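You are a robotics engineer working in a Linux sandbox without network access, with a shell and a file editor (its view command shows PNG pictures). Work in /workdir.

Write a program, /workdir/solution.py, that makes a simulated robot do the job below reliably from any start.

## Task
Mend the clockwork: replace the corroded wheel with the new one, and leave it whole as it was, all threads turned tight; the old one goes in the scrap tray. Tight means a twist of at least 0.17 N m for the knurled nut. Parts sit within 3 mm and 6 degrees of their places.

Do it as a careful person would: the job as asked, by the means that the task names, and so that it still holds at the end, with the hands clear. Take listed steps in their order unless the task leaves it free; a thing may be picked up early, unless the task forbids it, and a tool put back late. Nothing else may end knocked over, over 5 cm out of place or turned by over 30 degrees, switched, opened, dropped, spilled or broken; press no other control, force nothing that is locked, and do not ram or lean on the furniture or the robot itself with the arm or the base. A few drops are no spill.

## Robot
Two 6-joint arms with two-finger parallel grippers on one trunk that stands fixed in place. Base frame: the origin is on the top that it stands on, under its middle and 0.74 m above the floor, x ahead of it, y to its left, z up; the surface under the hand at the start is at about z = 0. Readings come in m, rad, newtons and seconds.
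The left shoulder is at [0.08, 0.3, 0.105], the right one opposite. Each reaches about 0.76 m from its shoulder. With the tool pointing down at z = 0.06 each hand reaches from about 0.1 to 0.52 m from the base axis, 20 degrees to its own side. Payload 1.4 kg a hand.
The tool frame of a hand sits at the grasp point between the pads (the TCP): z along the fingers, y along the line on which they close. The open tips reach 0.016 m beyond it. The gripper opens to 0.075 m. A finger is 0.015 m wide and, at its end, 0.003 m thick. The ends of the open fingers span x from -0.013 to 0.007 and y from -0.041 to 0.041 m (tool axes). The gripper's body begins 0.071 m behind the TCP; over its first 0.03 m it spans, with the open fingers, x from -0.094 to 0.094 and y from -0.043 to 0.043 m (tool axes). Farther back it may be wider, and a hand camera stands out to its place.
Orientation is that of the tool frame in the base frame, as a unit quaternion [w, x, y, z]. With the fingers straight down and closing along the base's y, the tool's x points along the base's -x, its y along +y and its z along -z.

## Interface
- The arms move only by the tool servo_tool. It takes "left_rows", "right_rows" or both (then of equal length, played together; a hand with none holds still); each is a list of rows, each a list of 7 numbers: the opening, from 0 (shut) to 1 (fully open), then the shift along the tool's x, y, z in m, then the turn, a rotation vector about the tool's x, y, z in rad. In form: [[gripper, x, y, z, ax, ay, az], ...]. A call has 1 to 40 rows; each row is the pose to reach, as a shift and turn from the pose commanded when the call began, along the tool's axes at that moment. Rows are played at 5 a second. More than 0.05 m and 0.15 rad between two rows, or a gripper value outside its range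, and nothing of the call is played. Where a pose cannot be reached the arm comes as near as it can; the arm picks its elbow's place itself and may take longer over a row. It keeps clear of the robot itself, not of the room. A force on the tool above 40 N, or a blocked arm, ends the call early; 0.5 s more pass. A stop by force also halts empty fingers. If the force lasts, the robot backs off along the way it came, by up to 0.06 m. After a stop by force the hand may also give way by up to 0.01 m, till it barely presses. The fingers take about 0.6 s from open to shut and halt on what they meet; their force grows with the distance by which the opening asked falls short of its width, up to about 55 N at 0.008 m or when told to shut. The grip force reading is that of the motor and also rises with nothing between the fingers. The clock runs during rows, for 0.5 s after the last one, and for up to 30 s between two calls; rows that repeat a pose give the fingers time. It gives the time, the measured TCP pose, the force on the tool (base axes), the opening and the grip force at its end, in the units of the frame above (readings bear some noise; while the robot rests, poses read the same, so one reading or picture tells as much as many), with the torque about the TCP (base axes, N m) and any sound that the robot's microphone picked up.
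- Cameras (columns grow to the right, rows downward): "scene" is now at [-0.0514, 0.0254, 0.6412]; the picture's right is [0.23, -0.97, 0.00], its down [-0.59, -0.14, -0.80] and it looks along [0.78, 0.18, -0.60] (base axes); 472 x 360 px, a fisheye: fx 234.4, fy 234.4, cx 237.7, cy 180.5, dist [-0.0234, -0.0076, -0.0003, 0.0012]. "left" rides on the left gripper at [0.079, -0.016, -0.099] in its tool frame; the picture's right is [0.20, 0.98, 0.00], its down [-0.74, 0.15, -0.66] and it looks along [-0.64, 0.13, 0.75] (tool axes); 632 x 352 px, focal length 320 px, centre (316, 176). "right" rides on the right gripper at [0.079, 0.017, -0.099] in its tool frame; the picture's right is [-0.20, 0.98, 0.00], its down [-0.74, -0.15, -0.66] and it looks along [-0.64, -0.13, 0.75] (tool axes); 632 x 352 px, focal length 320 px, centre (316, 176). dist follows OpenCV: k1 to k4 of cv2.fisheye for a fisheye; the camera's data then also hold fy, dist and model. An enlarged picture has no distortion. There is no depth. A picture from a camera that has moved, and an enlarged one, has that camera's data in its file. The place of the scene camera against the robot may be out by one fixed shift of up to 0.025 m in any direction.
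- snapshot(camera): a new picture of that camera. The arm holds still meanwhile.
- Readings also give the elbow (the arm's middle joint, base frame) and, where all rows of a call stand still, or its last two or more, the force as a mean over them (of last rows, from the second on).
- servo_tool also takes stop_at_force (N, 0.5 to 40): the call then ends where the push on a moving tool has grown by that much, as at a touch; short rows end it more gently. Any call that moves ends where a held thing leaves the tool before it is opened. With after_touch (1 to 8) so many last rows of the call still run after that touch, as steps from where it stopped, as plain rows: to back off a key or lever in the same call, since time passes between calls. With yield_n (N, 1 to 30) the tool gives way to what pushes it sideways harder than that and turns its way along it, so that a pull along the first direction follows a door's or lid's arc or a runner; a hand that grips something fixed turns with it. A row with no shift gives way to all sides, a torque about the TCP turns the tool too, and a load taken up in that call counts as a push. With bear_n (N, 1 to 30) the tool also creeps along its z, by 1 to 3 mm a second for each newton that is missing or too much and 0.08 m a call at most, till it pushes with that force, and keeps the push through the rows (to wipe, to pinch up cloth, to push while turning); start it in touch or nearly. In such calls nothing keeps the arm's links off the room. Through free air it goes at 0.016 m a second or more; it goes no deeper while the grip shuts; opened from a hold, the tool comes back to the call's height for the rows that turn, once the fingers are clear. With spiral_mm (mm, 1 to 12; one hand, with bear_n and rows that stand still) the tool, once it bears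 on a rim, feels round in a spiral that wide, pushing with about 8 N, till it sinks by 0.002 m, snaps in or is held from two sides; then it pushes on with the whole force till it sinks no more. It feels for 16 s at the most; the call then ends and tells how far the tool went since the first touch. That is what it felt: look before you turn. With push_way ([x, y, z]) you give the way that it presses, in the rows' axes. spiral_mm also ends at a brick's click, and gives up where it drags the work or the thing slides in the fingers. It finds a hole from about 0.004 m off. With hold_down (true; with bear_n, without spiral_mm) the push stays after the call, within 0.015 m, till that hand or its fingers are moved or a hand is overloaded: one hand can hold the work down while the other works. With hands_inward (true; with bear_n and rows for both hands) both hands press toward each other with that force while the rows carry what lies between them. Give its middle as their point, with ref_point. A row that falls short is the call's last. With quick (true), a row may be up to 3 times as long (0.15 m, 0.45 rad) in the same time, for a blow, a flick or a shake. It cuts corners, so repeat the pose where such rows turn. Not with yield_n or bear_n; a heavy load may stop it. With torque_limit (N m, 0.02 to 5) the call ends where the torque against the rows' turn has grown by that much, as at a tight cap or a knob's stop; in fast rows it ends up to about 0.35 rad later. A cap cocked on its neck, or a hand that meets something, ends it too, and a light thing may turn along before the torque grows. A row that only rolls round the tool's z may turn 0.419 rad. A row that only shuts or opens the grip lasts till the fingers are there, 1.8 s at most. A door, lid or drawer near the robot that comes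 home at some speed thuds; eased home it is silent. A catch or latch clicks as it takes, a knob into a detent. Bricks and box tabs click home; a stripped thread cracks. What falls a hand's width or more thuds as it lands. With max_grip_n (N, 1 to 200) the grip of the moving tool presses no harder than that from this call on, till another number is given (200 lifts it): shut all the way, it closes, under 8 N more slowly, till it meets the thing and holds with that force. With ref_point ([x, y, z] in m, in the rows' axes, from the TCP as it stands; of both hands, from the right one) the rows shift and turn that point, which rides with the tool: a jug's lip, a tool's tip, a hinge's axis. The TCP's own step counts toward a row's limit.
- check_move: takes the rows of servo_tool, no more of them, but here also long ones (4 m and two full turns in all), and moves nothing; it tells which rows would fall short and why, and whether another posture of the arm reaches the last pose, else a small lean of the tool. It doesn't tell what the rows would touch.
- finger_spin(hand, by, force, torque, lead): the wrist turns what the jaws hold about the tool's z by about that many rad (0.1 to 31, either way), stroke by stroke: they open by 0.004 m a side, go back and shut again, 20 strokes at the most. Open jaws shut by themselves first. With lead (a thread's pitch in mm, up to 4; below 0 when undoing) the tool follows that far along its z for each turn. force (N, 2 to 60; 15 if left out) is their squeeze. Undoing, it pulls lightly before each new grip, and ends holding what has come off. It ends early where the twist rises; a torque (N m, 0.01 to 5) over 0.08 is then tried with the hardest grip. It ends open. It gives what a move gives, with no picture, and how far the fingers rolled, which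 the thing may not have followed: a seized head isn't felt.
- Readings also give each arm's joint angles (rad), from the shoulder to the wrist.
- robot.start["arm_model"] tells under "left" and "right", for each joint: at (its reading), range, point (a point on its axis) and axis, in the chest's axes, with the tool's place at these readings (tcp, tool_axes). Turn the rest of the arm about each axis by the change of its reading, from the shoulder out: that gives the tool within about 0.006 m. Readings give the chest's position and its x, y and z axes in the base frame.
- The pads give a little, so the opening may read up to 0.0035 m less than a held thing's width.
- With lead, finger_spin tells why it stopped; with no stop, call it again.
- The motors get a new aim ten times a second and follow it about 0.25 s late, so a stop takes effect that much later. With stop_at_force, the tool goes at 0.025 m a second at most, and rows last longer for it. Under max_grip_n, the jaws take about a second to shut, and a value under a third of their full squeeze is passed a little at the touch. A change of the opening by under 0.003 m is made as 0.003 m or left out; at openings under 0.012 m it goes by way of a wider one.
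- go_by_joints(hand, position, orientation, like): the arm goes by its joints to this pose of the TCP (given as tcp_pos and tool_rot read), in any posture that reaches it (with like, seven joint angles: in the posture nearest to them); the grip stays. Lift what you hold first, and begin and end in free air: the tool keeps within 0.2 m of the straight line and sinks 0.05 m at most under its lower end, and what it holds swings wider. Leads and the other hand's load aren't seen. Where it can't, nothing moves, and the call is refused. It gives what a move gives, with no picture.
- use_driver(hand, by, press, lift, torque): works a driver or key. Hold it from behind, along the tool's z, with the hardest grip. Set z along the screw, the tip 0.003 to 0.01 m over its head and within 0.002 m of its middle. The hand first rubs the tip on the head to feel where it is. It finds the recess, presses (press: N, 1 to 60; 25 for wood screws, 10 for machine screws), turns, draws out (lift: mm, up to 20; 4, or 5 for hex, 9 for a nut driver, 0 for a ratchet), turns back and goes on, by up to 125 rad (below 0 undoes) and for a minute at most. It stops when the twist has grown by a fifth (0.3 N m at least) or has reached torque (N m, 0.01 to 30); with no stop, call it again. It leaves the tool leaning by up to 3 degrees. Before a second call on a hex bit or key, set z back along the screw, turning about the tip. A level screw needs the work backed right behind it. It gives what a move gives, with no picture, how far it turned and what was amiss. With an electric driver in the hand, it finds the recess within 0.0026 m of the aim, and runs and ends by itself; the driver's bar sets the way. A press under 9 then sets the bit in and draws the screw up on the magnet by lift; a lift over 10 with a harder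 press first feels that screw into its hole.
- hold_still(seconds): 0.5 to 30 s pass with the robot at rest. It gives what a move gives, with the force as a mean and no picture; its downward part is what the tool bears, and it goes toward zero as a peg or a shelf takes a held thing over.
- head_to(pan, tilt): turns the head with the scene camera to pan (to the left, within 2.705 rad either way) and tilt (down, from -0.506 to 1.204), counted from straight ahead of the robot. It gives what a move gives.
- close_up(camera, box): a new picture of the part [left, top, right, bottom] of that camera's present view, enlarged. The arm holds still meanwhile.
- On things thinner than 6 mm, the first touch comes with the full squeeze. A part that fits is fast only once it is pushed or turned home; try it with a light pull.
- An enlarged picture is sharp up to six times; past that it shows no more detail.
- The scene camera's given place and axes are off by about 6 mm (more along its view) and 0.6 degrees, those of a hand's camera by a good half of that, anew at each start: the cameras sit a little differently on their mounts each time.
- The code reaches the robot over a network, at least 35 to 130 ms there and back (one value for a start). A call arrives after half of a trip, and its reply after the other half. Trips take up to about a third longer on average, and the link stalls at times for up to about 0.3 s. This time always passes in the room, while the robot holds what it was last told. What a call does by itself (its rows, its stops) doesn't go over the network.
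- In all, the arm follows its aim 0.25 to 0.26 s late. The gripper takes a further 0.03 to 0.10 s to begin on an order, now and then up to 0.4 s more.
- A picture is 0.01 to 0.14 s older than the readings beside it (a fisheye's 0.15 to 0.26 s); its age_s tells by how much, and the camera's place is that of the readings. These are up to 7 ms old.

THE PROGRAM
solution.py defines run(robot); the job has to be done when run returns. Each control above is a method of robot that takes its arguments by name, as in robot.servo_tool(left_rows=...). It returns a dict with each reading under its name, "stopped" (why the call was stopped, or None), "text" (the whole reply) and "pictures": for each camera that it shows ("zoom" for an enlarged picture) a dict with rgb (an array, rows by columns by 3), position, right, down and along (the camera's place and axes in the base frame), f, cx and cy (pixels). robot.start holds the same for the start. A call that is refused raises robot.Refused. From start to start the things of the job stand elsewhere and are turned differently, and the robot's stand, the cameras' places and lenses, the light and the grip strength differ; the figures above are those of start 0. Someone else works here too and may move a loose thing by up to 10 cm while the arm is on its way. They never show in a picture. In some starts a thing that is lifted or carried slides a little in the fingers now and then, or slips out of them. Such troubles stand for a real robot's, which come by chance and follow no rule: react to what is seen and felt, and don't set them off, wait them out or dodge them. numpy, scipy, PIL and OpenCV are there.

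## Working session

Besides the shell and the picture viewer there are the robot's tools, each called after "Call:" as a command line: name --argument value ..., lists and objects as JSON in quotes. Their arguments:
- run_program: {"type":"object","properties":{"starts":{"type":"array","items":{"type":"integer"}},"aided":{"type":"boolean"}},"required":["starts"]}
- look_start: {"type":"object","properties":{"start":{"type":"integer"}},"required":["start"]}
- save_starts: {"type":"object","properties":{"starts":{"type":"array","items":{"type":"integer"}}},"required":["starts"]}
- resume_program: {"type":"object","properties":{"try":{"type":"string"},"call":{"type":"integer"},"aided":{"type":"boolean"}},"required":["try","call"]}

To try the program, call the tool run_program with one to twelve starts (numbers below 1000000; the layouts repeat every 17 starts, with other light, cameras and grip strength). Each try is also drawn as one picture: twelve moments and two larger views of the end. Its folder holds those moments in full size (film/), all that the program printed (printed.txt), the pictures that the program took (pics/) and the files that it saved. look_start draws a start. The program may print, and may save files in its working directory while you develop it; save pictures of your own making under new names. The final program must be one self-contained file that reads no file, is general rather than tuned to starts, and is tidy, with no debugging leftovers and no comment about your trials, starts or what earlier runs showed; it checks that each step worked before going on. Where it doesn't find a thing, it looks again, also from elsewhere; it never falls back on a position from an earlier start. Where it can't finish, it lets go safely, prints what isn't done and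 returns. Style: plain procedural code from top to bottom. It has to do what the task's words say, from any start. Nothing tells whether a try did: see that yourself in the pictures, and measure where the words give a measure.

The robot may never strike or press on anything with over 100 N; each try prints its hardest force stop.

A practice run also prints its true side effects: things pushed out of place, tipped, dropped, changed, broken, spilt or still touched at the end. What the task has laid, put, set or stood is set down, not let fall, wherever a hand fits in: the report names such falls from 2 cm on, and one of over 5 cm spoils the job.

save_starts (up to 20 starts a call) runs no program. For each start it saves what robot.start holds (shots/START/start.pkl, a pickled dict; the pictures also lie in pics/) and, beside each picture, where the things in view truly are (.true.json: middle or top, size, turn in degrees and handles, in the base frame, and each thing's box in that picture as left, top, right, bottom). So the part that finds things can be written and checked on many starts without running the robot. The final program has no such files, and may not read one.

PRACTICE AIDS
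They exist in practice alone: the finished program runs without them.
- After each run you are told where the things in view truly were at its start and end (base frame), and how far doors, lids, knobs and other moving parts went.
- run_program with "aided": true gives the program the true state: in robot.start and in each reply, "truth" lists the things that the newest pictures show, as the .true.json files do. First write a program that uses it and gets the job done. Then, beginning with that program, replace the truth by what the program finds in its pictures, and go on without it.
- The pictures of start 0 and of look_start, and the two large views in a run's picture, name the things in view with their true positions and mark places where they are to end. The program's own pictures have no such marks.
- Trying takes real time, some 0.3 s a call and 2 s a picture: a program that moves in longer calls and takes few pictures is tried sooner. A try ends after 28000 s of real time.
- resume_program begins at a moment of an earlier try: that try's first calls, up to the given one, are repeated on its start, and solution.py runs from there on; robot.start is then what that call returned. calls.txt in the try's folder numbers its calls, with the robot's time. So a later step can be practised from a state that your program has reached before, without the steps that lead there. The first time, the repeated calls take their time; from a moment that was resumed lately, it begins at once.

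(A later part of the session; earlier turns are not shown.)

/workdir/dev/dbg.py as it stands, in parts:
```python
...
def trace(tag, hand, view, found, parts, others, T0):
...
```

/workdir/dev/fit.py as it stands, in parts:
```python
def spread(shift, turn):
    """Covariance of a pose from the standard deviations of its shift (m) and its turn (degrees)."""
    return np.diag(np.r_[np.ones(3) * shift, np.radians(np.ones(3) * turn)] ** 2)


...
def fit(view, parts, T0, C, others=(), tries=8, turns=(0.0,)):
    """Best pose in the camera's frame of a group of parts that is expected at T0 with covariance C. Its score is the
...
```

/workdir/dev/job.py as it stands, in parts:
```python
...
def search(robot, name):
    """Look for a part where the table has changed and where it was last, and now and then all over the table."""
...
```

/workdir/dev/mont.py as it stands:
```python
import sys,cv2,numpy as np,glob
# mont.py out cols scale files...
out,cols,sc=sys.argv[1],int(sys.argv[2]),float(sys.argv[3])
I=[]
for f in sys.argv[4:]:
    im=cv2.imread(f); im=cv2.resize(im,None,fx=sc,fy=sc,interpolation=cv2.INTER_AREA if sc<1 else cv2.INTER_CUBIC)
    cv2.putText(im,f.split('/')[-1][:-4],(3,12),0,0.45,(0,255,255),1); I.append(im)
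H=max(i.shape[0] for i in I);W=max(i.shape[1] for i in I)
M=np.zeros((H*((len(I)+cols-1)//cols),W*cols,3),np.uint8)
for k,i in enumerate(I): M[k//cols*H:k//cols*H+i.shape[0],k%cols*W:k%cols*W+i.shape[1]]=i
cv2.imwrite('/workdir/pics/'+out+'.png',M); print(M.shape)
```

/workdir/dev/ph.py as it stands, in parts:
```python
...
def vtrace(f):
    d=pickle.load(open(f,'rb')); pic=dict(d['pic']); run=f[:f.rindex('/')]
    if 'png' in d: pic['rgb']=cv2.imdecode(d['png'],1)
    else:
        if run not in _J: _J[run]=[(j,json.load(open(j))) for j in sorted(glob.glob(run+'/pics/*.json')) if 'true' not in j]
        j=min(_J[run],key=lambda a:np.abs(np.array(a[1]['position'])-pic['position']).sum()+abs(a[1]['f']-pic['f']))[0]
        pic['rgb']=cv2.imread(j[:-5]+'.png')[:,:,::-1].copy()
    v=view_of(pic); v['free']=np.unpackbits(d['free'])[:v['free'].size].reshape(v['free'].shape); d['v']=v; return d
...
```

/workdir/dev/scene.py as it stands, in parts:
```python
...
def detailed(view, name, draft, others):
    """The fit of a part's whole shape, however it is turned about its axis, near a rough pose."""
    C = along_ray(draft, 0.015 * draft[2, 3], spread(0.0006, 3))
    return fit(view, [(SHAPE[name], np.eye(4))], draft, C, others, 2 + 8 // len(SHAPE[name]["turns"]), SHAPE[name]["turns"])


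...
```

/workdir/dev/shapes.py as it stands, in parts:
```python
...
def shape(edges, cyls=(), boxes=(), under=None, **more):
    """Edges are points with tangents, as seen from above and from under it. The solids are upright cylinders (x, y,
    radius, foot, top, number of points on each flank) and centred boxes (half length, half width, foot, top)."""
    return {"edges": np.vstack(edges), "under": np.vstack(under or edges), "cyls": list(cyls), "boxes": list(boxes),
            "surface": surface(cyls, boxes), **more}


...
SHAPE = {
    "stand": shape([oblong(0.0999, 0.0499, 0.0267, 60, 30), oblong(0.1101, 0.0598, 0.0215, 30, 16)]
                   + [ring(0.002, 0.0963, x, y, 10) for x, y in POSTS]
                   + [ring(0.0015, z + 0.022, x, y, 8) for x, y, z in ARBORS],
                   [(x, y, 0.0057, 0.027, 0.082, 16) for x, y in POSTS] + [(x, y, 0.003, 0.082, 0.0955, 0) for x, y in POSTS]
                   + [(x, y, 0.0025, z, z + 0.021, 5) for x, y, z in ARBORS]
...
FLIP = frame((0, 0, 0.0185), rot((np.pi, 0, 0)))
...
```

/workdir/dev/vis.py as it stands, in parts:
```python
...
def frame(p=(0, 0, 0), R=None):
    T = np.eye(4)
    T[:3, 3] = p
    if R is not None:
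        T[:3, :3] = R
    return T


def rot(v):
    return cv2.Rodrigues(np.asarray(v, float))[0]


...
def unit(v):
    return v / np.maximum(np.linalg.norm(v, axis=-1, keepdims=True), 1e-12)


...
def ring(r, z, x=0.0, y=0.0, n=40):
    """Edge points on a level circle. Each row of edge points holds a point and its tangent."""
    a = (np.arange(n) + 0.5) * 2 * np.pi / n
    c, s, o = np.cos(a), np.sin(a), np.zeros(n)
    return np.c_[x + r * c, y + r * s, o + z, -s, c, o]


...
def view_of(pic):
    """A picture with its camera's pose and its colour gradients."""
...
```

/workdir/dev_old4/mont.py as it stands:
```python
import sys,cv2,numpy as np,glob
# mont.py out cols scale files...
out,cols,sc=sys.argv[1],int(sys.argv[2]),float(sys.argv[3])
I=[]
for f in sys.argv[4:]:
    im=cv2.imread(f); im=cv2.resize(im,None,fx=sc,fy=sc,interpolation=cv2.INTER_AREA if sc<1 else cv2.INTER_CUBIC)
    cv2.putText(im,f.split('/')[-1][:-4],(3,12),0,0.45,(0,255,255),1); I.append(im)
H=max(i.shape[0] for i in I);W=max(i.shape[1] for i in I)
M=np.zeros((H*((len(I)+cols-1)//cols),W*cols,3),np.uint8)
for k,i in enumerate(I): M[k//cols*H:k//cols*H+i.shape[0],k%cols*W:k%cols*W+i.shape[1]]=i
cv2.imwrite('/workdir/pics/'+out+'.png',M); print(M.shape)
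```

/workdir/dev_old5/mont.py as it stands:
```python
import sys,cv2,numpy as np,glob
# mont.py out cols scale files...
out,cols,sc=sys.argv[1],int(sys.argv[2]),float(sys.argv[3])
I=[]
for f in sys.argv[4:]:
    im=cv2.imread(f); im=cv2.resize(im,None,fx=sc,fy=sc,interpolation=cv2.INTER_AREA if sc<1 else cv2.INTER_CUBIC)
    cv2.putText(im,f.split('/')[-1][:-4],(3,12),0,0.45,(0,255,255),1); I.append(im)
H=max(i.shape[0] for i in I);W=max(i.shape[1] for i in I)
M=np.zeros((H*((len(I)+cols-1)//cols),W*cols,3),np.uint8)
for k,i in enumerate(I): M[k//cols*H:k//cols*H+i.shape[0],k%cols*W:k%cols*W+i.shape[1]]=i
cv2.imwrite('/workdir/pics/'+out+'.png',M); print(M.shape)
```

```bash
cd /workdir/runs; grep -n "audit\|head stand\|=====\|MISHAP\|INJ" 031_start137/trace.txt | cut -c1-150 | head -36; grep -n " id " 031_start137/trace.txt | cut -c1-150 | head -12
```

```text
1:[0 0s] ===== search new wheel 0
2:[13 10s] v001 head stand  s 0.64 n 937 d [ 1.6 -0.9 -3.1] [ -0.2   0.1 180. ]
3:[13 10s] audit second nut 0.00 0
4:[13 10s] audit bridge 0.78 60
5:[13 10s] audit first nut 0.61 54
6:[13 10s] audit escape wheel 0.00 0
7:[13 10s] audit old wheel 0.57 60
8:[13 10s] audit third wheel 0.00 0
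13:[15 10s] ===== take_off second nut 0
43:[55 122s] ===== take_off first nut 0
72:[93 207s] ===== take_off bridge 0
79:[104 219s] INJECTED bridge [0.3636 0.1431 0.1206]
80:[104 219s] MISHAP bridge x
81:[105 220s] ===== search bridge 0
82:[116 225s] v028 head stand  s 0.42 n 1043 d [-1.2  1.8 -0.8] [ -0.3  -0.1 180. ]
83:[116 225s] audit third wheel 0.20 186
84:[116 225s] audit escape wheel 0.40 181
85:[116 225s] audit old wheel 0.45 248
90:[119 239s] ===== search third wheel 0
91:[129 273s] v030 head stand  s 0.59 n 854 d [-1.7 -1.3 -0.3] [   0.    -0.9 -180. ]
92:[129 273s] audit escape wheel 0.52 134
93:[129 273s] audit old wheel 0.53 186
94:[129 273s] audit bridge 0.74 211
132:[189 618s] MISHAP third wheel it is nowhere to be seen
133:[189 618s] ===== search third wheel 1
134:[199 646s] v055 head stand  s 0.59 n 852 d [-1.7 -1.4 -0.2] [   0.1   -1.  -180. ]
135:[199 646s] audit escape wheel 0.52 133
136:[199 646s] audit old wheel 0.52 186
137:[199 646s] audit bridge 0.74 211
172:[252 930s] MISHAP third wheel it is nowhere to be seen
173:[252 930s] ===== search third wheel 2
174:[262 959s] v079 head stand  s 0.60 n 851 d [-1.7 -1.5 -0.2] [   0.    -1.2 -180. ]
175:[262 959s] audit escape wheel 0.53 133
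176:[262 959s] audit old wheel 0.54 186
177:[262 959s] audit bridge 0.74 211
222:[329 1315s] MISHAP third wheel it is nowhere to be seen
88:[119 239s] v029 id 0.73 bridge left s 0.77 n 195 d [ 0.4  3.8 16.2] [  11.2   29.3 -174.6]
98:[136 288s] v031 id 0.34 third wheel left s 0.45 n 20 d [-0.5 24.1 36.4] [-41.7  32.6 -43.9]
99:[137 288s] v032 id 0.19 third wheel left s 0.25 n 103 d [-1.9  1.6  7. ] [ -25.5    8.5 -147.5]
100:[138 288s] v033 id 0.18 third wheel left s 0.21 n 145 d [-17.1  -5.9   5.9] [-170.6  -23.9   13.5]
102:[142 331s] v034 id 0.30 third wheel left s 0.33 n 219 d [-1.4 -0.4 26.5] [ 70.6 -15.2  20. ]
104:[146 346s] v035 id 0.32 third wheel left s 0.33 n 223 d [-0.  -3.  -2.2] [-32.4   5.3  23.1]
105:[147 346s] v036 id 0.17 third wheel left s 0.22 n 220 d [ 5.9 33.4 31.7] [-2.7  9.7 95.8]
107:[151 374s] v037 id 0.29 third wheel left s 0.34 n 218 d [ 0.  -0.1  0.6] [  1.4   2.9 122. ]
108:[152 374s] v038 id 0.26 third wheel left s 0.29 n 184 d [ 2.2  3.8 -4.7] [  9.5 -19.8  97.4]
109:[153 374s] v039 id 0.21 third wheel left s 0.24 n 218 d [-1.  -1.4 15.2] [-71.3  42.8 -65.3]
111:[157 423s] v040 id 0.28 third wheel left s 0.33 n 221 d [ 3.  -5.3 -0.2] [  19.7  -61.7 -132.4]
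113:[161 440s] v041 id 0.31 third wheel left s 0.34 n 223 d [-0.3  1.2 -2.7] [-1.5 -5.1 24.4]
```

```bash
cd /workdir/dev; python mont.py m 2 0.7 ../runs/031_start141/v157.jpg ../runs/031_start141/v160.jpg ../runs/031_start141/v176.jpg ../runs/031_start137/v028.jpg; cat shapes.py | sed -n 1,103p
```

```text
(660, 884, 3)


# ---------------------------------------------------------------- the parts (metres, each in its own frame)

# Where the parts sit in the frame of the stand, whose x runs along the bridge toward the escape wheel.
SEAT = {"barrel": (-0.040, 0.012, 0.032), "old wheel": (-0.009, -0.0121, 0.039), "new wheel": (-0.009, -0.0121, 0.039),
        "third wheel": (0.0234, 0.0062, 0.046), "escape wheel": (0.0532, -0.0093, 0.053), "bridge": (0.0, 0.0, 0.082),
        "first nut": (-0.088, 0.0, 0.085), "second nut": (0.088, 0.0, 0.085)}
NUTS = ("first nut", "second nut")
PITCH, THREAD = 0.001, 0.0068
POSTS = [SEAT[name][:2] for name in NUTS]
ARBORS = [SEAT[name] for name in ("new wheel", "third wheel", "escape wheel")]


def shape(edges, cyls=(), boxes=(), under=None, **more):
    """Edges are points with tangents, as seen from above and from under it. The solids are upright cylinders (x, y,
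    radius, foot, top, number of points on each flank) and centred boxes (half length, half width, foot, top)."""
    return {"edges": np.vstack(edges), "under": np.vstack(under or edges), "cyls": list(cyls), "boxes": list(boxes),
            "surface": surface(cyls, boxes), **more}


def disc(r, z, teeth, holes, circle=0.0, hole=0.0, saw=False):
    """The edges of a wheel's teeth, and of the holes that stand on a circle within them."""
    def at(k, depth):
        return (r - depth) * np.cos(2 * np.pi * k / teeth), (r - depth) * np.sin(2 * np.pi * k / teeth), z
    edges = [ring(hole, z, circle * np.cos(a), circle * np.sin(a), int(8 + 2400 * hole))
             for a in np.linspace(0, 2 * np.pi, holes, endpoint=False)]
    for k in range(teeth):
        edges += ([line(at(k + 0.2, 0), at(k + 1, 0.0021), 3)] if saw else
                  [line(at(k + 0.15, 0), at(k + 0.45, 0), 1), line(at(k + 0.6, 0.0021), at(k + 1, 0.0021), 1)])
    return edges


def wheel(r, teeth, holes, *more):
    hub = [ring(0.007, 0.025, n=24), ring(0.0028, 0.025, n=12)]
    pinion = [ring(0.0062, 0, n=20), ring(0.0027, 0, n=12)]
    cyls = [(0, 0, r - 0.0012, 0.008, 0.011, 0), (0, 0, 0.007, 0.011, 0.025, 6), (0, 0, 0.006, 0, 0.008, 0)]
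    return shape(hub + disc(r, 0.011, teeth, holes, *more), cyls, under=pinion + disc(r, 0.008, teeth, holes, *more),
                 plain=shape([hub[0][::2], ring(r - 0.001, 0.011)], cyls, under=[pinion[0][::2], ring(r - 0.001, 0.008)]),
                 search=(1.1, 130, 1, 15), radius=r, width=0.014, pads=(0.0195, 0.0002), pin=0.022,
                 turns=np.arange(0, 2 * np.pi / np.gcd(teeth, holes), 0.13))


def nut():
    top, foot = [ring(0.00335, 0.013, n=20), ring(0.0112, 0.013, n=44)], [ring(0.00335, 0, n=20), ring(0.0083, 0, n=36)]
    knurl = [zigzag(0.01253, 0.01203, z, 32) for z in (0.0045, 0.0124)]
    rims = [ring(0.0122, z, n=24) for z in (0.0045, 0.0124)]
    cyls = [(0, 0, 0.012, 0.0045, 0.0124, 0), (0, 0, 0.0112, 0.0124, 0.013, 0), (0, 0, 0.0083, 0, 0.0045, 0)]
    return shape(top + knurl, cyls, under=foot + knurl,
                 plain=shape(rims + [top[0][::2]], [(*cyls[0][:5], 3)] + cyls[1:], under=rims + [e[::2] for e in foot]),
                 search=(1.65, 170, 1, 13), radius=0.0125, width=0.025, pads=(0.0095, 0.0045), pin=0.0113,
                 turns=np.arange(4) * np.pi / 64)


def bridge():
    face, back = [ring(0.0252, 0.016, n=60)], [ring(0.0262, 0.003, n=60)]
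    hands = ([line((s * 0.001, 0.002, 0.0165), (s * 0.001, 0.018, 0.0165), 8) for s in (-1, 1)]
             + [line((0.002, s * 0.0013, 0.0165), (0.0125, s * 0.0013, 0.0165), 6) for s in (-1, 1)])
    bar = [[oblong(0.0999, 0.0119, z, 50, 8)] + [ring(0.0036, z, x, y, 12) for x, y in POSTS] for z in (0.0028, 0.0)]
    solids = [(0, 0, 0.027, 0.003, 0.0145, 4)], [(0.0999, 0.0119, 0, 0.0028)]
    rims = [ring(0.0268, z, n=32) for z in (0.003, 0.0148)]
    strip = oblong(0.0999, 0.0119, 0.0015, 20, 4)
    return shape(face + hands + bar[0], *solids, under=back + rims[1:] + bar[1],
                 plain=shape([rims[1][::2], strip], solids[0], under=[rims[0][::2], strip]),
                 search=(0.8, 22, 36, 8), radius=0.027, width=0.054, pads=(0.0125, 0.0055), pin=0.0143, turns=(0, np.pi))


# Of a part that is handled: plain is its rough outline; width is its width between the pads; pads tells how high up
# they take it from above and from below; pin is how far its pin rises above its seat; turns are the turns about its
# axis that are tried in a fit; search is the greatest tilt, the numbers of tilts and of spins, and the radius in
# pixels with which it is looked for.
SHAPE = {
    "stand": shape([oblong(0.0999, 0.0499, 0.0267, 60, 30), oblong(0.1101, 0.0598, 0.0215, 30, 16)]
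                   + [ring(0.002, 0.0963, x, y, 10) for x, y in POSTS]
                   + [ring(0.0015, z + 0.022, x, y, 8) for x, y, z in ARBORS],
                   [(x, y, 0.0057, 0.027, 0.082, 16) for x, y in POSTS] + [(x, y, 0.003, 0.082, 0.0955, 0) for x, y in POSTS]
                   + [(x, y, 0.0025, z, z + 0.021, 5) for x, y, z in ARBORS]
                   + [(x, y, 0.0046, 0.027, z, 4) for x, y, z in ARBORS]),
    "bridge": bridge(), "first nut": nut(), "second nut": nut(), "barrel": wheel(0.032, 64, 0),
    "old wheel": wheel(0.03, 56, 4, 0.017, 0.0068), "new wheel": wheel(0.03, 56, 4, 0.017, 0.0068),
    "third wheel": wheel(0.026, 48, 5, 0.015, 0.0049), "escape wheel": wheel(0.021, 24, 6, 0.0125, 0.0022, True)}
MIDDLE = frame((0, 0, 0.009))
FLIP = frame((0, 0, 0.0185), rot((np.pi, 0, 0)))


def finger_edges(width):
    E = []
    for s in (-1, 1):
        def at(x, y, z):
            return x, s * (width / 2 + y), z
        E += [line(at(0.0045, 0.00295, 0.0153), at(0.00495, 0.0074, -0.0113), 16),
              line(at(0.00495, 0.0074, -0.0113), at(0.0051, 0.0172, -0.035), 12),
              line(at(0.0045, 0.0003, 0.016), at(0.0045, 0.0017, 0.016), 4),
              line(at(0.0035, 0.0, 0.016), at(-0.0081, 0.0, 0.0153), 8),
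              line(at(-0.0081, 0.0, 0.0153), at(-0.0382, 0.0011, -0.02), 16)]
    return np.vstack(E)


def finger_hulls(width):
    tip = [(0.005, 0, 0.0165), (0.005, 0.003, 0.016), (-0.0085, 0, 0.016), (-0.0085, 0.003, 0.016)]
    waist = [(0.005, 0, -0.0113), (0.005, 0.0075, -0.0113), (-0.031, 0, -0.0113), (-0.031, 0.0075, -0.0113)]
    root = [(0.007, 0, -0.06), (0.007, 0.03, -0.06), (-0.075, 0, -0.06), (-0.075, 0.03, -0.06)]
    return [(np.array(h) + (0, width / 2, 0)) * (1, s, 1) for h in (tip + waist, waist + root) for s in (-1, 1)]
```

View /workdir/pics/m.png

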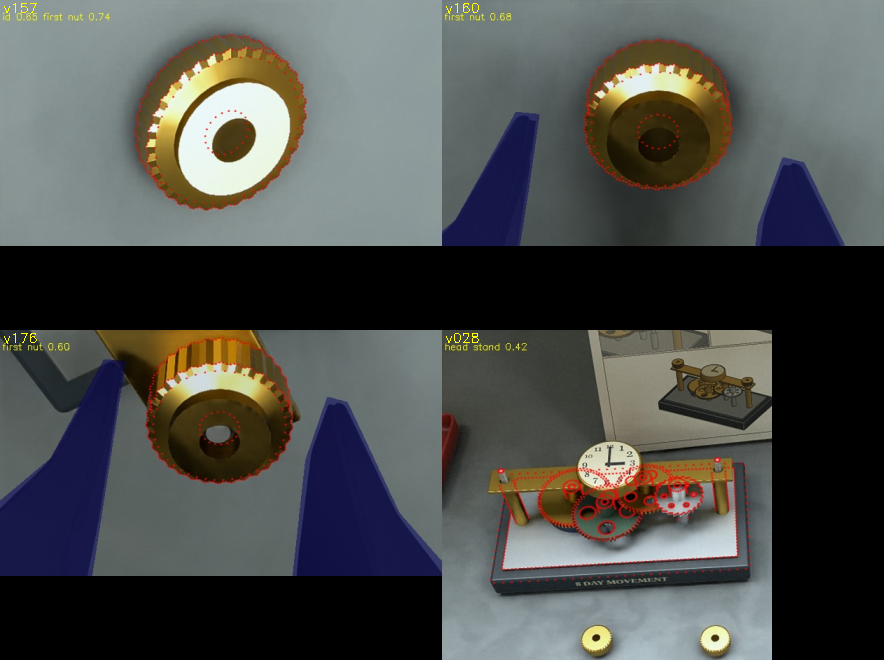

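```bash
cd /workdir/dev; sed -n '/^def faces/,$p' fit.py; grep -n "^def " fit.py; for s in 134 143; do grep -n "take \|MISHAP\|found\|STOP" ../runs/031_start$s/trace.txt | sed -n '/first nut x/,$p' | cut -c1-130 | head -22; done
```

```text
3:def spread(shift, turn):
8:def along_ray(T, shift, C):
14:def seen_edges(view, parts, T, others):
26:def settle(view, E, T0, C, d, blurs):
48:def fit(view, parts, T0, C, others=(), tries=8, turns=(0.0,)):
66:[80 185s] MISHAP first nut x
76:[95 203s] found first nut [ 0.1369  0.1054  0.036  -0.8644 -0.5945  0.7394] stand [ 0.1968  0.0609  0.      0.      0.     -0.3
79:[96 203s] take bridge left [-0.002   0.      0.0225 -2.2214 -2.2214  0.    ] aside -0.89
95:[121 239s] take first nut left [ 0.0047  0.      0.0198  2.1418 -1.6435 -0.6625] aside -2.47
99:[129 254s] STOPPED servo_tool stopped in row 2 (left hand): the force on the tool passed its limit at 40 N (the readings are fr
101:[129 254s] MISHAP first nut the arm was stopped
109:[135 265s] take first nut right [ 0.0047  0.      0.0198  1.2966 -2.2457 -0.4011] aside 1.03
113:[138 273s] MISHAP first nut it is not where it was
126:[153 293s] found first nut [ 0.1382  0.1121  0.0347 -1.033  -0.341   1.2705] stand [ 0.1968  0.0609  0.      0.      0.     -0
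130:[155 293s] take first nut left [-0.0124  0.      0.0157  1.5678  1.5678  0.9291] aside 0.83
140:[164 317s] MISHAP first nut the fingers do not get round it
150:[172 320s] take first nut left [-0.0124  0.      0.0157  2.0233  1.1682  1.1991] aside 0.79
160:[181 329s] MISHAP first nut the fingers do not get round it
167:[186 332s] take first nut left [ 0.0047  0.      0.0198  0.6611 -2.4674 -0.2045] aside -2.32
177:[195 346s] MISHAP first nut the fingers do not get round it
182:[198 350s] take first nut left [ 0.0047  0.      0.0198 -0.     -2.5416  0.    ] aside -2.50
192:[207 360s] MISHAP first nut the fingers do not get round it
200:[213 362s] take first nut left [ 0.0047  0.      0.0198 -0.     -2.5416  0.    ] aside -2.50
210:[222 372s] MISHAP first nut the fingers do not get round it
217:[227 375s] take first nut left [ 0.0047  0.      0.0198 -0.     -2.5416  0.    ] aside -2.50
227:[236 385s] MISHAP first nut the fingers do not get round it
234:[241 387s] take first nut left [ 0.0047  0.      0.0198 -0.3322 -2.523   0.1028] aside -2.32
356:[536 758s] MISHAP first nut x
391:[606 937s] MISHAP first nut it is nowhere to be seen
415:[658 1072s] MISHAP first nut it is nowhere to be seen
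425:[672 1092s] found first nut [0.2653 0.1579 0.0259 0.0137 0.0125 0.6201] stand [ 0.2226  0.0819  0.     -0.     -0.     -1.8693
428:[673 1092s] take bridge left [-0.002   0.      0.0225  2.2214 -2.2214 -0.    ] aside 0.63
441:[695 1122s] take first nut left [-0.002   0.      0.0195  1.5708  2.7207 -0.    ] aside 0.18
443:[697 1124s] MISHAP first nut it is not where it was
480:[771 1313s] found first nut [ 0.2673  0.1608  0.0267  0.0128 -0.0175  2.5927] stand [ 0.2226  0.0819  0.     -0.     -0.     -
483:[772 1313s] take first nut left [-0.0052 -0.      0.0202  2.7699  1.1473  0.4186] aside 0.83
488:[781 1330s] MISHAP first nut the fingers do not get round it
491:[783 1332s] take first nut left [-0.002   0.      0.0195 -3.1416  0.      0.    ] aside 0.05
493:[785 1334s] MISHAP first nut it is not where it was
505:[804 1361s] found first nut [0.2647 0.1585 0.0268 0.009  0.0172 0.0356] stand [ 0.2226  0.0819  0.     -0.     -0.     -1.8693
508:[805 1361s] take first nut left [-0.002   0.      0.0195 -0.8131 -3.0345  0.    ] aside 0.12
510:[807 1372s] MISHAP first nut it is not where it was
544:[876 1540s] MISHAP first nut it is nowhere to be seen
556:[895 1576s] found first nut [ 0.2675  0.1587  0.0273  0.0121 -0.0025  2.1967] stand [ 0.2226  0.0819  0.     -0.     -0.     -
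559:[896 1576s] take first nut left [-0.0052 -0.      0.0202  2.5692  1.4834  0.3883] aside 0.70
564:[905 1595s] MISHAP first nut the fingers do not get round it
567:[907 1597s] take first nut left [-0.0052  0.      0.0202  3.0421  0.4005  0.4598] aside 0.12
572:[916 1608s] MISHAP first nut the fingers do not get round it
575:[918 1611s] take first nut left [-0.002   0.      0.0195 -3.1416  0.      0.    ] aside 0.05
```

```bash
cd /workdir/dev; cat fit.py; sed -n '/^def drafts/,$p' scene.py; grep -n "^def " scene.py; pick(){ sed -n "$2" ../runs/031_start$1/trace.txt | grep -o '^\[[0-9 s]*\] v[0-9][0-9][0-9] \(first\|escape\)' | grep -o 'v[0-9][0-9][0-9]' | tail -$3 | sed "s|.*|../runs/031_start$1/&.jpg|"; }; n135=$(grep -n "something is in the way" ../runs/031_start135/trace.txt | head -1 | cut -d: -f1); python mont.py m 3 0.55 $(pick 134 130,140p 2) $(pick 143 441,443p 1) $(pick 143 483,488p 2) $(pick 135 $((n135-6)),${n135}p 1)
```

```text
def spread(shift, turn):
    """Covariance of a pose from the standard deviations of its shift (m) and its turn (degrees)."""
    return np.diag(np.r_[np.ones(3) * shift, np.radians(np.ones(3) * turn)] ** 2)


def along_ray(T, shift, C):
    """The covariance C of the pose T in a camera's frame, widened by a shift along the line of sight."""
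    ray = np.r_[unit(inv(T)[:3, 3]), 0, 0, 0]
    return C + shift ** 2 * np.outer(ray, ray)


def seen_edges(view, parts, T, others):
    """Visible edge points, in the frame T, of the parts (shape, pose in T); others (shape, pose) only hide."""
    eye = inv(T)[:3, 3]
    E = []
    for part, B in parts:
        e = outline(part, apply(inv(B), eye))
        E.append(np.c_[apply(B, e[:, :3]), e[:, 3:] @ B[:3, :3].T])
    E = np.vstack(E)
    blockers = [(part, T @ B, -0.0003) for part, B in parts] + [(part, B, 0.0005) for part, B in others]
    return E[in_sight(view, E, T, blockers)]


def settle(view, E, T0, C, d, blurs):
    """Draw the edges E, at T0 twisted by d, onto the picture's edges. C is the prior covariance of d."""
    Ci = np.linalg.inv(C)
    for blur in blurs:
        T = T0 @ twist(d)
        Q, u, n = normals(view, E, T)
        offset, strength = edge_peaks(view, u, n, int(2.5 * blur + 2))
        g = view["f"] / Q[:, 2:] * np.c_[n, -(n * Q[:, :2]).sum(1, keepdims=True) / Q[:, 2:]] @ T0[:3, :3]
        J = np.c_[g, np.cross(E[:, :3] @ rot(d[3:]).T, g)]
        step = np.zeros(6)
        for _ in range(4):
            w = strength * np.exp(-0.5 * ((offset - (J @ step)[:, None]) / blur) ** 2)
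            total = w.sum(1)
            y = (w * offset).sum(1) / (total + 1e-9)
            JW = J.T * (total / (total + 0.3) / (2 * blur) ** 2)
            H = JW @ J + Ci
            step = np.linalg.solve(H, JW @ y - Ci @ d)
        d = d + step
    hits = (strength * np.exp(-0.5 * ((offset - (J @ step)[:, None]) / max(blur, 1.0)) ** 2)).max(1)
    return d, np.linalg.inv(H), hits


def fit(view, parts, T0, C, others=(), tries=8, turns=(0.0,)):
    """Best pose in the camera's frame of a group of parts that is expected at T0 with covariance C. Its score is the
    share of the edge points that the picture bears out, and even is that share in the weakest direction."""
    rng = np.random.default_rng(1)
    root = np.linalg.cholesky(C)
    fine = 1.0 if view["f"] < 700 else 1.5
    best = {"pose": T0, "cov": C, "score": 0.0, "even": 0.0, "count": 0, "merit": -np.inf}
    for turn in turns:
        Tk = T0 @ flat(0, 0, 0, turn)
        turned = np.kron(np.eye(2), rot((0, 0, -turn)))
        Ck = turned @ C @ turned.T
        E = seen_edges(view, parts, Tk, others)
        if len(E) < 12:
            continue
        u = pixels(view, apply(Tk, E[:, :3]))
        starts = [np.zeros(6)] + [turned @ root @ rng.normal(size=6) for _ in range(max(tries - 1, 6))]
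        wander = np.mean([np.abs(pixels(view, apply(Tk @ twist(d), E[:, :3])) - u).mean() for d in starts[1:]])
        ladder = [b * fine for b in (8, 6, 4, 3, 2, 1.4) if b * fine < 1.5 * wander] + [fine]
        for k, d in enumerate(starts[:tries]):
            d = settle(view, E[::2] if len(E) > 200 else E, Tk, Ck, d, ladder[min(k % 3, len(ladder) - 1):])[0]
            E1 = seen_edges(view, parts, Tk @ twist(d), others)
            if len(E1) < 12:
                continue
            d, cov, hits = settle(view, E1, Tk, Ck, d, [fine, 0.7 * fine])
            merit = hits.sum() / (len(hits) + 10) - 0.002 * d @ np.linalg.solve(Ck, d) - 0.03 * (turn == np.pi)
            if merit > best["merit"]:
                n = normals(view, E1, Tk @ twist(d))[2]
                even = np.linalg.eigvals(np.linalg.solve(n.T @ n + 2 * np.eye(2), n.T * hits @ n)).real.min()
                best = {"pose": Tk @ twist(d), "cov": cov, "score": hits.mean(), "even": even, "count": len(hits),
                        "merit": merit}
    return best
def drafts(view, name, point, up, sizes, others, places, each):
    """Rough fits of a part that lies either way up along up, about as far off as point (both in the camera's frame):
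    at each of its likeliest places, so many with different axes."""
    plain, (cone, count, spins, radius) = SHAPE[name]["plain"], SHAPE[name]["search"]
    rough, coarse = (shrunk_view(view, k * radius * point[2] / (view["f"] * SHAPE[name]["radius"])) for k in (1, 1.7))
    maps, guesses, scores, found = edge_maps(rough["grad"]), [], [], []
    for side, k, spin in product((1, -1), np.arange(0.5, count), np.arange(spins) * np.pi / spins):
        tilt = np.arccos(1 - k / count * (1 - np.cos(cone))) * np.array([np.cos(2.4 * k), np.sin(2.4 * k), 0])
        T = frame(point, tipping((0, 0, 1), side * up) @ rot(tilt)) @ flat(0, 0, 0, spin) @ inv(MIDDLE)
        E = outline(plain, inv(T)[:3, 3])
        _, u, n = normals(rough, E[~hidden(E[:, :3], inv(T)[:3, 3], plain, -0.0004)], T)
        ways = way_of(n[:, 0], -n[:, 1])
        weights = np.bincount(ways // 2)[ways // 2] ** -0.5
        for size in sizes if faces(name, T) else ():
            guesses.append((T[:3, :3], size))
            offsets = (u - pixels(rough, point))[:, ::-1] * size
            scores.append(match([maps[way] for way in ways], offsets, 1, weights / (weights.sum() + 3)))
    scores, axes = np.array(scores), np.array([R[:, 2] for R, _ in guesses])
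    for i, j, _ in peaks(scores, places, radius // 2):
        i, j = max(i - radius // 4, 0), max(j - radius // 4, 0)
        near = scores[:, i:i + radius // 2 + 1, j:j + radius // 2 + 1].copy()
        for _ in range(each):
            k, down, across = np.unravel_index(near.argmax(), near.shape)
            near[axes @ axes[k] > 0.96] = -1
            R, size = guesses[k]
            p = np.r_[((j + across, i + down) - rough["c"]) / rough["f"], 1] * point[2] / size
            T = frame(p, tipping(unit(point), unit(p)) @ R) @ inv(MIDDLE)
            C = along_ray(T, 0.04 * p[2], spread(0.001, (6, 6, 0.1 + 3 * (spins > 1))))
            found.append(fit(coarse, [(plain, np.eye(4))], T, C, others))
    return sorted(found, key=lambda found: -found["even"])


def detailed(view, name, draft, others):
    """The fit of a part's whole shape, however it is turned about its axis, near a rough pose."""
    C = along_ray(draft, 0.015 * draft[2, 3], spread(0.0006, 3))
    return fit(view, [(SHAPE[name], np.eye(4))], draft, C, others, 2 + 8 // len(SHAPE[name]["turns"]), SHAPE[name]["turns"])


def tray_in(views):
    """Pose of the floor of the red scrap tray, or None."""
    rgb = top_view(views, 0.016).astype(np.float32)
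    r, g, b = np.moveaxis(rgb + 10, 2, 0)
    red = (r > 1.7 * g) & (g - b < 0.25 * (r - b))
    area = cv2.blur(np.float32(1.4 * red - 0.4 * rgb.any(2)), (int(0.115 / CELL),) * 2)
    return flat(*GRID[area > area.max() - 0.005].mean(0), 0.004) if area.max() > 0.3 else None


def bare_table(views):
    """Mask of the cells where the table is bare."""
    rgb = top_view(views, 0.0)
    colour = cv2.GaussianBlur(np.log(rgb.astype(np.float32) + 10), (0, 0), 1.5)
    tint = colour - colour.mean(2, keepdims=True)
    grad = gradients(rgb, 1.0)
    bare = (np.linalg.norm(tint - np.median(tint, (0, 1)), axis=2) < 0.15) & (grad[..., 0] + grad[..., 2] < 0.08 ** 2)
    bare = cv2.erode((bare & rgb.any(2)).astype(np.uint8), np.ones((5, 5), np.uint8))
    _, label, stats, _ = cv2.connectedComponentsWithStats(bare, connectivity=4)
    return (bare > 0) & (stats[label, cv2.CC_STAT_AREA] * CELL ** 2 > 0.03)


def changes(now, before, where):
    """The places (x, y) within the mask where, at which two top views differ."""
    ratio = np.log((now + np.float32(20)) / (before + np.float32(20)))
    changed = where & (np.linalg.norm(ratio - np.median(ratio, (0, 1)), axis=2) > 0.25)
    changed = cv2.GaussianBlur(np.float32(changed), (0, 0), 6)
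    return [GRID[i, j] for i, j, _ in peaks([changed], 20, 35) if changed[i, j] > 0.35]
9:def top_view(views, z):
22:def edge_maps(grad):
33:def match(maps, cells, stride, weights):
42:def peaks(scores, count, apart):
55:def way_of(rows, columns):
59:def scan(views, E, yaws, count):
70:def faces(name, T):
75:def drafts(view, name, point, up, sizes, others, places, each):
107:def detailed(view, name, draft, others):
113:def tray_in(views):
122:def bare_table(views):
134:def changes(now, before, where):
(388, 1044, 3)
```

View /workdir/pics/m.png

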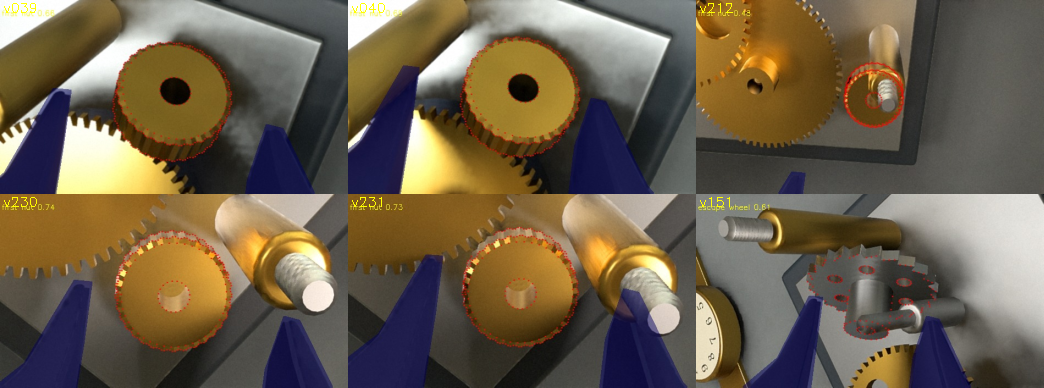

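```bash
cd /workdir/dev; cat ph.py | head -30; cat > t_flip.py <<'E'
import pickle,glob,re,sys,cv2, numpy as np
np.set_printoptions(precision=3, suppress=True)
for f in 'vis fit shapes arm scene plan'.split(): exec(open(f+'.py').read())
def load(p):
    d=pickle.load(open(p,'rb')); rgb=cv2.imdecode(d['png'],1); pic=dict(d['pic'],rgb=rgb); v=view_of(pic)
    v['free']=np.unpackbits(d['free'])[:rgb.shape[0]*rgb.shape[1]].reshape(rgb.shape[:2]); return d,v
F2=frame((0,0,0.0169),rot((np.pi,0,0)))
for t in sorted(glob.glob('../runs/0[23]*/trace.txt')):
    for l in open(t):
        m=re.search(r'(v\d+) id (\S+) (first|second) nut \w+ s (\S+)',l)
        if m and float(m[4])>0.48 and float(m[2])>0.35:
            d,v=load(t[:-9]+m[1]+'.pkl'); T=d['found']['pose']; n='first nut'
            a=detailed(v,n,T,d['others']); b=detailed(v,n,T@FLIP,d['others']); c=detailed(v,n,T@F2,d['others'])
            print(t[8:-10],m[1],'was',m[2],m[4],'again %.2f %.2f | FLIP %.2f %.2f | F2 %.2f %.2f'%(a['even'],a['score'],b['even'],b['score'],c['even'],c['score']),'face %.2f'%(T[:3,2]@-unit(T[:3,3])))
E
python t_flip.py
```

```text
import pickle,json,glob,time,sys
exec(''.join(open('/workdir/dev/'+f).read() for f in 'vis.py fit.py shapes.py arm.py scene.py plan.py'.split()))
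from util import load,grid,save,dots
np.set_printoptions(precision=4,suppress=True,linewidth=170)
def photo(n,run='014_start24'):
    d=pickle.load(open(f'/workdir/runs/{run}/p{n:03d}.pkl','rb')); pic=dict(d['pic']); pic['rgb']=cv2.imread(f'/workdir/runs/{run}/p{n:03d}.png')[:,:,::-1].copy()
    v=view_of(pic); v['free']=np.unpackbits(d['free'])[:v['free'].size].reshape(v['free'].shape); d['v']=v; return d
def bright(im): return np.clip(255*(im/max(np.percentile(im,99),1))**0.7,0,255).astype(np.uint8)
def rect(v,T,z,R=0.036,n=360):
    g=np.linspace(-R,R,n); P=np.dstack([*np.meshgrid(g,-g),np.full((n,n),z)])
    u=pixels(v,apply(T,P)).astype(np.float32); return cv2.remap(v['rgb'],u[...,0],u[...,1],cv2.INTER_CUBIC)
_J={}
def vtrace(f):
    d=pickle.load(open(f,'rb')); pic=dict(d['pic']); run=f[:f.rindex('/')]
    if 'png' in d: pic['rgb']=cv2.imdecode(d['png'],1)
    else:
        if run not in _J: _J[run]=[(j,json.load(open(j))) for j in sorted(glob.glob(run+'/pics/*.json')) if 'true' not in j]
        j=min(_J[run],key=lambda a:np.abs(np.array(a[1]['position'])-pic['position']).sum()+abs(a[1]['f']-pic['f']))[0]
        pic['rgb']=cv2.imread(j[:-5]+'.png')[:,:,::-1].copy()
    v=view_of(pic); v['free']=np.unpackbits(d['free'])[:v['free'].size].reshape(v['free'].shape); d['v']=v; return d
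NEW={'nut 1':'first nut','nut 2':'second nut','old':'old wheel','new':'new wheel','third':'third wheel','escape':'escape wheel'}
def nm(n): return NEW.get(n,n)
def show(v,parts,T,others=()):
    im=bright(v['rgb']); E=seen_edges(v,parts,T,others); dots(im,pixels(v,apply(T,E[:,:3])),(255,0,0)); return im
def mm(D): return (untwist(D)*[1e3,1e3,1e3,57.3,57.3,57.3]).round(1)
024_start60 v020 was 0.62 0.74 again 0.62 0.74 | FLIP 0.53 0.63 | F2 0.54 0.63 face -0.76
024_start60 v027 was 0.74 0.76 again 0.76 0.78 | FLIP 0.60 0.62 | F2 0.60 0.62 face 0.94
024_start60 v205 was 0.73 0.81 again 0.72 0.81 | FLIP 0.59 0.67 | F2 0.59 0.67 face 0.89
024_start62 v013 was 0.74 0.84 again 0.74 0.83 | FLIP 0.59 0.66 | F2 0.59 0.66 face 0.89
024_start62 v267 was 0.80 0.87 again 0.80 0.87 | FLIP 0.63 0.69 | F2 0.62 0.69 face 0.89
024_start64 v026 was 0.49 0.52 again 0.51 0.53 | FLIP 0.37 0.40 | F2 0.37 0.40 face 1.00
024_start64 v029 was 0.70 0.78 again 0.70 0.79 | FLIP 0.52 0.63 | F2 0.53 0.63 face 0.84
024_start65 v024 was 0.74 0.80 again 0.75 0.80 | FLIP 0.62 0.65 | F2 0.62 0.65 face 0.97
024_start65 v030 was 0.69 0.78 again 0.69 0.78 | FLIP 0.53 0.61 | F2 0.54 0.62 face 0.88
024_start66 v016 was 0.36 0.54 again 0.35 0.54 | FLIP 0.15 0.28 | F2 0.22 0.33 face 0.39
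024_start66 v052 was 0.37 0.55 again 0.36 0.55 | FLIP 0.22 0.30 | F2 0.24 0.34 face 0.41
024_start66 v059 was 0.36 0.55 again 0.35 0.56 | FLIP 0.20 0.24 | F2 0.21 0.35 face 0.39
024_start66 v082 was 0.44 0.56 again 0.31 0.57 | FLIP 0.29 0.58 | F2 0.47 0.57 face 0.02
024_start66 v097 was 0.38 0.55 again 0.37 0.55 | FLIP 0.21 0.24 | F2 0.26 0.33 face 0.41
025_start53 v024 was 0.72 0.81 again 0.72 0.81 | FLIP 0.56 0.65 | F2 0.57 0.66 face 0.88
025_start57 v182 was 0.74 0.81 again 0.74 0.81 | FLIP 0.61 0.68 | F2 0.62 0.68 face 0.88
025_start65 v014 was 0.74 0.83 again 0.74 0.83 | FLIP 0.59 0.67 | F2 0.59 0.67 face 0.88
025_start67 v015 was 0.75 0.84 again 0.75 0.83 | FLIP 0.61 0.68 | F2 0.60 0.68 face 0.89
025_start67 v026 was 0.73 0.82 again 0.73 0.82 | FLIP 0.60 0.67 | F2 0.60 0.67 face 0.89
025_start67 v177 was 0.62 0.74 again 0.63 0.75 | FLIP 0.49 0.63 | F2 0.51 0.64 face 0.80
025_start68 v024 was 0.78 0.87 again 0.78 0.87 | FLIP 0.61 0.69 | F2 0.62 0.69 face 0.88
025_start69 v013 was 0.78 0.86 again 0.77 0.86 | FLIP 0.60 0.67 | F2 0.60 0.67 face 0.89
028_start100 v190 was 0.70 0.79 again 0.71 0.79 | FLIP 0.57 0.66 | F2 0.58 0.66 face 0.89
028_start101 v015 was 0.73 0.82 again 0.74 0.83 | FLIP 0.58 0.66 | F2 0.58 0.66 face 0.88
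028_start102 v024 was 0.70 0.79 again 0.70 0.79 | FLIP 0.59 0.68 | F2 0.59 0.68 face 0.88
028_start102 v197 was 0.52 0.57 again 0.52 0.57 | FLIP 0.46 0.51 | F2 0.47 0.52 face 0.74
028_start102 v248 was 0.45 0.85 again 0.21 0.85 | FLIP 0.14 0.63 | F2 0.16 0.68 face 0.06
028_start102 v253 was 0.56 0.60 again 0.55 0.60 | FLIP 0.50 0.56 | F2 0.51 0.56 face 0.77
028_start102 v262 was 0.69 0.78 again 0.69 0.78 | FLIP 0.57 0.65 | F2 0.57 0.65 face 0.91
028_start102 v307 was 0.68 0.76 again 0.68 0.76 | FLIP 0.56 0.64 | F2 0.56 0.64 face 0.89
028_start102 v310 was 0.69 0.78 again 0.69 0.79 | FLIP 0.58 0.65 | F2 0.58 0.65 face 0.89
028_start102 v313 was 0.69 0.77 again 0.69 0.77 | FLIP 0.57 0.65 | F2 0.57 0.65 face 0.90
028_start103 v013 was 0.78 0.84 again 0.78 0.85 | FLIP 0.61 0.68 | F2 0.61 0.68 face 0.89
028_start103 v154 was 0.75 0.83 again 0.75 0.83 | FLIP 0.60 0.66 | F2 0.61 0.66 face 0.89
028_start104 v023 was 0.77 0.84 again 0.77 0.84 | FLIP 0.63 0.69 | F2 0.63 0.69 face 0.86
028_start107 v021 was 0.44 0.55 again 0.44 0.55 | FLIP 0.41 0.51 | F2 0.40 0.50 face 1.00
028_start107 v215 was 0.77 0.84 again 0.77 0.84 | FLIP 0.63 0.67 | F2 0.62 0.67 face 0.90
028_start107 v238 was 0.80 0.84 again 0.80 0.84 | FLIP 0.60 0.64 | F2 0.61 0.65 face 0.81
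029_start114 v015 was 0.83 0.88 again 0.83 0.88 | FLIP 0.66 0.71 | F2 0.66 0.72 face 0.88
030_start129 v163 was 0.78 0.82 again 0.78 0.82 | FLIP 0.64 0.69 | F2 0.64 0.68 face 0.89
031_start134 v023 was 0.62 0.68 again 0.62 0.67 | FLIP 0.48 0.56 | F2 0.49 0.56 face 0.83
031_start134 v036 was 0.68 0.73 again 0.68 0.73 | FLIP 0.52 0.57 | F2 0.53 0.58 face 0.86
031_start134 v088 was 0.45 0.61 again 0.45 0.61 | FLIP 0.34 0.46 | F2 0.34 0.46 face 0.56
031_start134 v094 was 0.48 0.52 again 0.49 0.52 | FLIP 0.32 0.36 | F2 0.35 0.39 face 0.72
031_start135 v027 was 0.77 0.84 again 0.77 0.84 | FLIP 0.59 0.67 | F2 0.59 0.67 face 0.90
031_start136 v024 was 0.62 0.70 again 0.62 0.70 | FLIP 0.56 0.64 | F2 0.56 0.64 face -0.87
031_start136 v150 was 0.62 0.67 again 0.62 0.67 | FLIP 0.52 0.55 | F2 0.52 0.56 face 0.92
031_start138 v014 was 0.79 0.87 again 0.79 0.87 | FLIP 0.60 0.68 | F2 0.61 0.68 face 0.89
031_start139 v225 was 0.71 0.77 again 0.71 0.77 | FLIP 0.59 0.65 | F2 0.60 0.65 face 0.89
031_start140 v160 was 0.73 0.82 again 0.73 0.82 | FLIP 0.61 0.69 | F2 0.61 0.69 face 0.89
031_start141 v157 was 0.65 0.74 again 0.65 0.74 | FLIP 0.65 0.75 | F2 0.65 0.74 face 0.92
031_start142 v157 was 0.82 0.89 again 0.82 0.89 | FLIP 0.64 0.70 | F2 0.65 0.70 face 0.89
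031_start143 v205 was 0.68 0.73 again 0.69 0.73 | FLIP 0.50 0.56 | F2 0.51 0.56 face 0.84
031_start143 v227 was 0.65 0.73 again 0.65 0.73 | FLIP 0.46 0.53 | F2 0.46 0.53 face 0.88
031_start143 v235 was 0.65 0.70 again 0.66 0.70 | FLIP 0.50 0.54 | F2 0.51 0.54 face 0.81
031_start143 v254 was 0.64 0.71 again 0.64 0.71 | FLIP 0.53 0.59 | F2 0.52 0.59 face 0.83
031_start143 v265 was 0.68 0.73 again 0.68 0.73 | FLIP 0.50 0.57 | F2 0.51 0.57 face 0.84
031_start143 v272 was 0.73 0.77 again 0.72 0.77 | FLIP 0.53 0.57 | F2 0.53 0.57 face 0.93
031_start143 v283 was 0.60 0.66 again 0.67 0.75 | FLIP 0.55 0.60 | F2 0.55 0.60 face 0.95
```

```bash
cd /workdir/dev; cat > t_flip.py <<'E'
from ph import *
import re
def marks(name):
    S=SHAPE[name]
    if 'nut' in name: return shape([ring(0.00335,0.013,n=24)],S['cyls'],under=[ring(0.00335,0,n=12),ring(0.0083,0,n=20)])
    return shape([ring(0.007, 0.025, n=24), ring(0.0028, 0.025, n=12)],[(*c[:5],0) for c in S['cyls']],under=[ring(0.0062, 0, n=20), ring(0.0027, 0, n=12)])
def sc(v,n,T,o):
    f=fit(v,[(marks(n),np.eye(4))],T,spread(0.0002,0.3),o,1); return f['score'],f['count']
for t in sorted(glob.glob('../runs/0[23]*/trace.txt')):
    for l in open(t):
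        m=re.search(r'(v\d+) id (\S+) (\w+ \w+) (left|right) s (\S+)',l)
        if m and float(m[5])>0.48 and float(m[2])>(0.35 if 'nut' in m[3] else 0.52):
            d=vtrace(t[:-9]+m[1]+'.pkl'); v=d['v']; T=d['found']['pose']; n=m[3]
            b=detailed(v,n,T@FLIP,d['others']); a=d['found']
            sa,sb=sc(v,n,T,d['others']),sc(v,n,b['pose'],d['others'])
            flag = a['even']-b['even']<0.07 or sa[0]-sb[0]<0.15
            print('!!' if flag else 'ok',t[8:-10],m[1],n,'even %.2f %.2f marks %.2f %.2f'%(a['even'],b['even'],sa[0],sb[0]),sa[1],sb[1],'face %.2f'%(T[:3,2]@-unit(T[:3,3])))
E
python t_flip.py > /tmp/flip.txt; grep -c ok /tmp/flip.txt; grep '!!' /tmp/flip.txt
```

```text
140
!! 024_start61 v073 third wheel even 0.77 0.70 marks 0.68 0.09 36 32 face 0.88
!! 024_start63 v080 third wheel even 0.80 0.90 marks 0.10 0.82 32 36 face -0.89
!! 024_start64 v026 second nut even 0.49 0.37 marks 0.00 0.01 24 32 face 1.00
!! 024_start66 v082 first nut even 0.44 0.29 marks 0.12 0.91 28 24 face 0.02
!! 024_start67 v060 third wheel even 0.73 0.81 marks 0.12 0.70 32 36 face -0.82
!! 025_start65 v147 third wheel even 0.55 0.00 marks 0.00 0.00 0 0 face 0.99
!! 025_start67 v044 third wheel even 0.78 0.71 marks 0.69 0.07 36 32 face 0.88
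!! 028_start102 v197 second nut even 0.52 0.46 marks 0.77 0.09 24 32 face 0.74
!! 028_start102 v253 second nut even 0.56 0.50 marks 0.76 0.14 24 32 face 0.77
!! 028_start107 v021 second nut even 0.44 0.41 marks 0.00 0.00 0 0 face 1.00
!! 031_start136 v024 first nut even 0.62 0.56 marks 0.49 0.08 32 24 face -0.87
!! 031_start141 v157 first nut even 0.65 0.65 marks 0.09 0.40 24 32 face 0.92
!! 031_start143 v283 first nut even 0.60 0.55 marks 0.82 0.05 24 32 face 0.95
```

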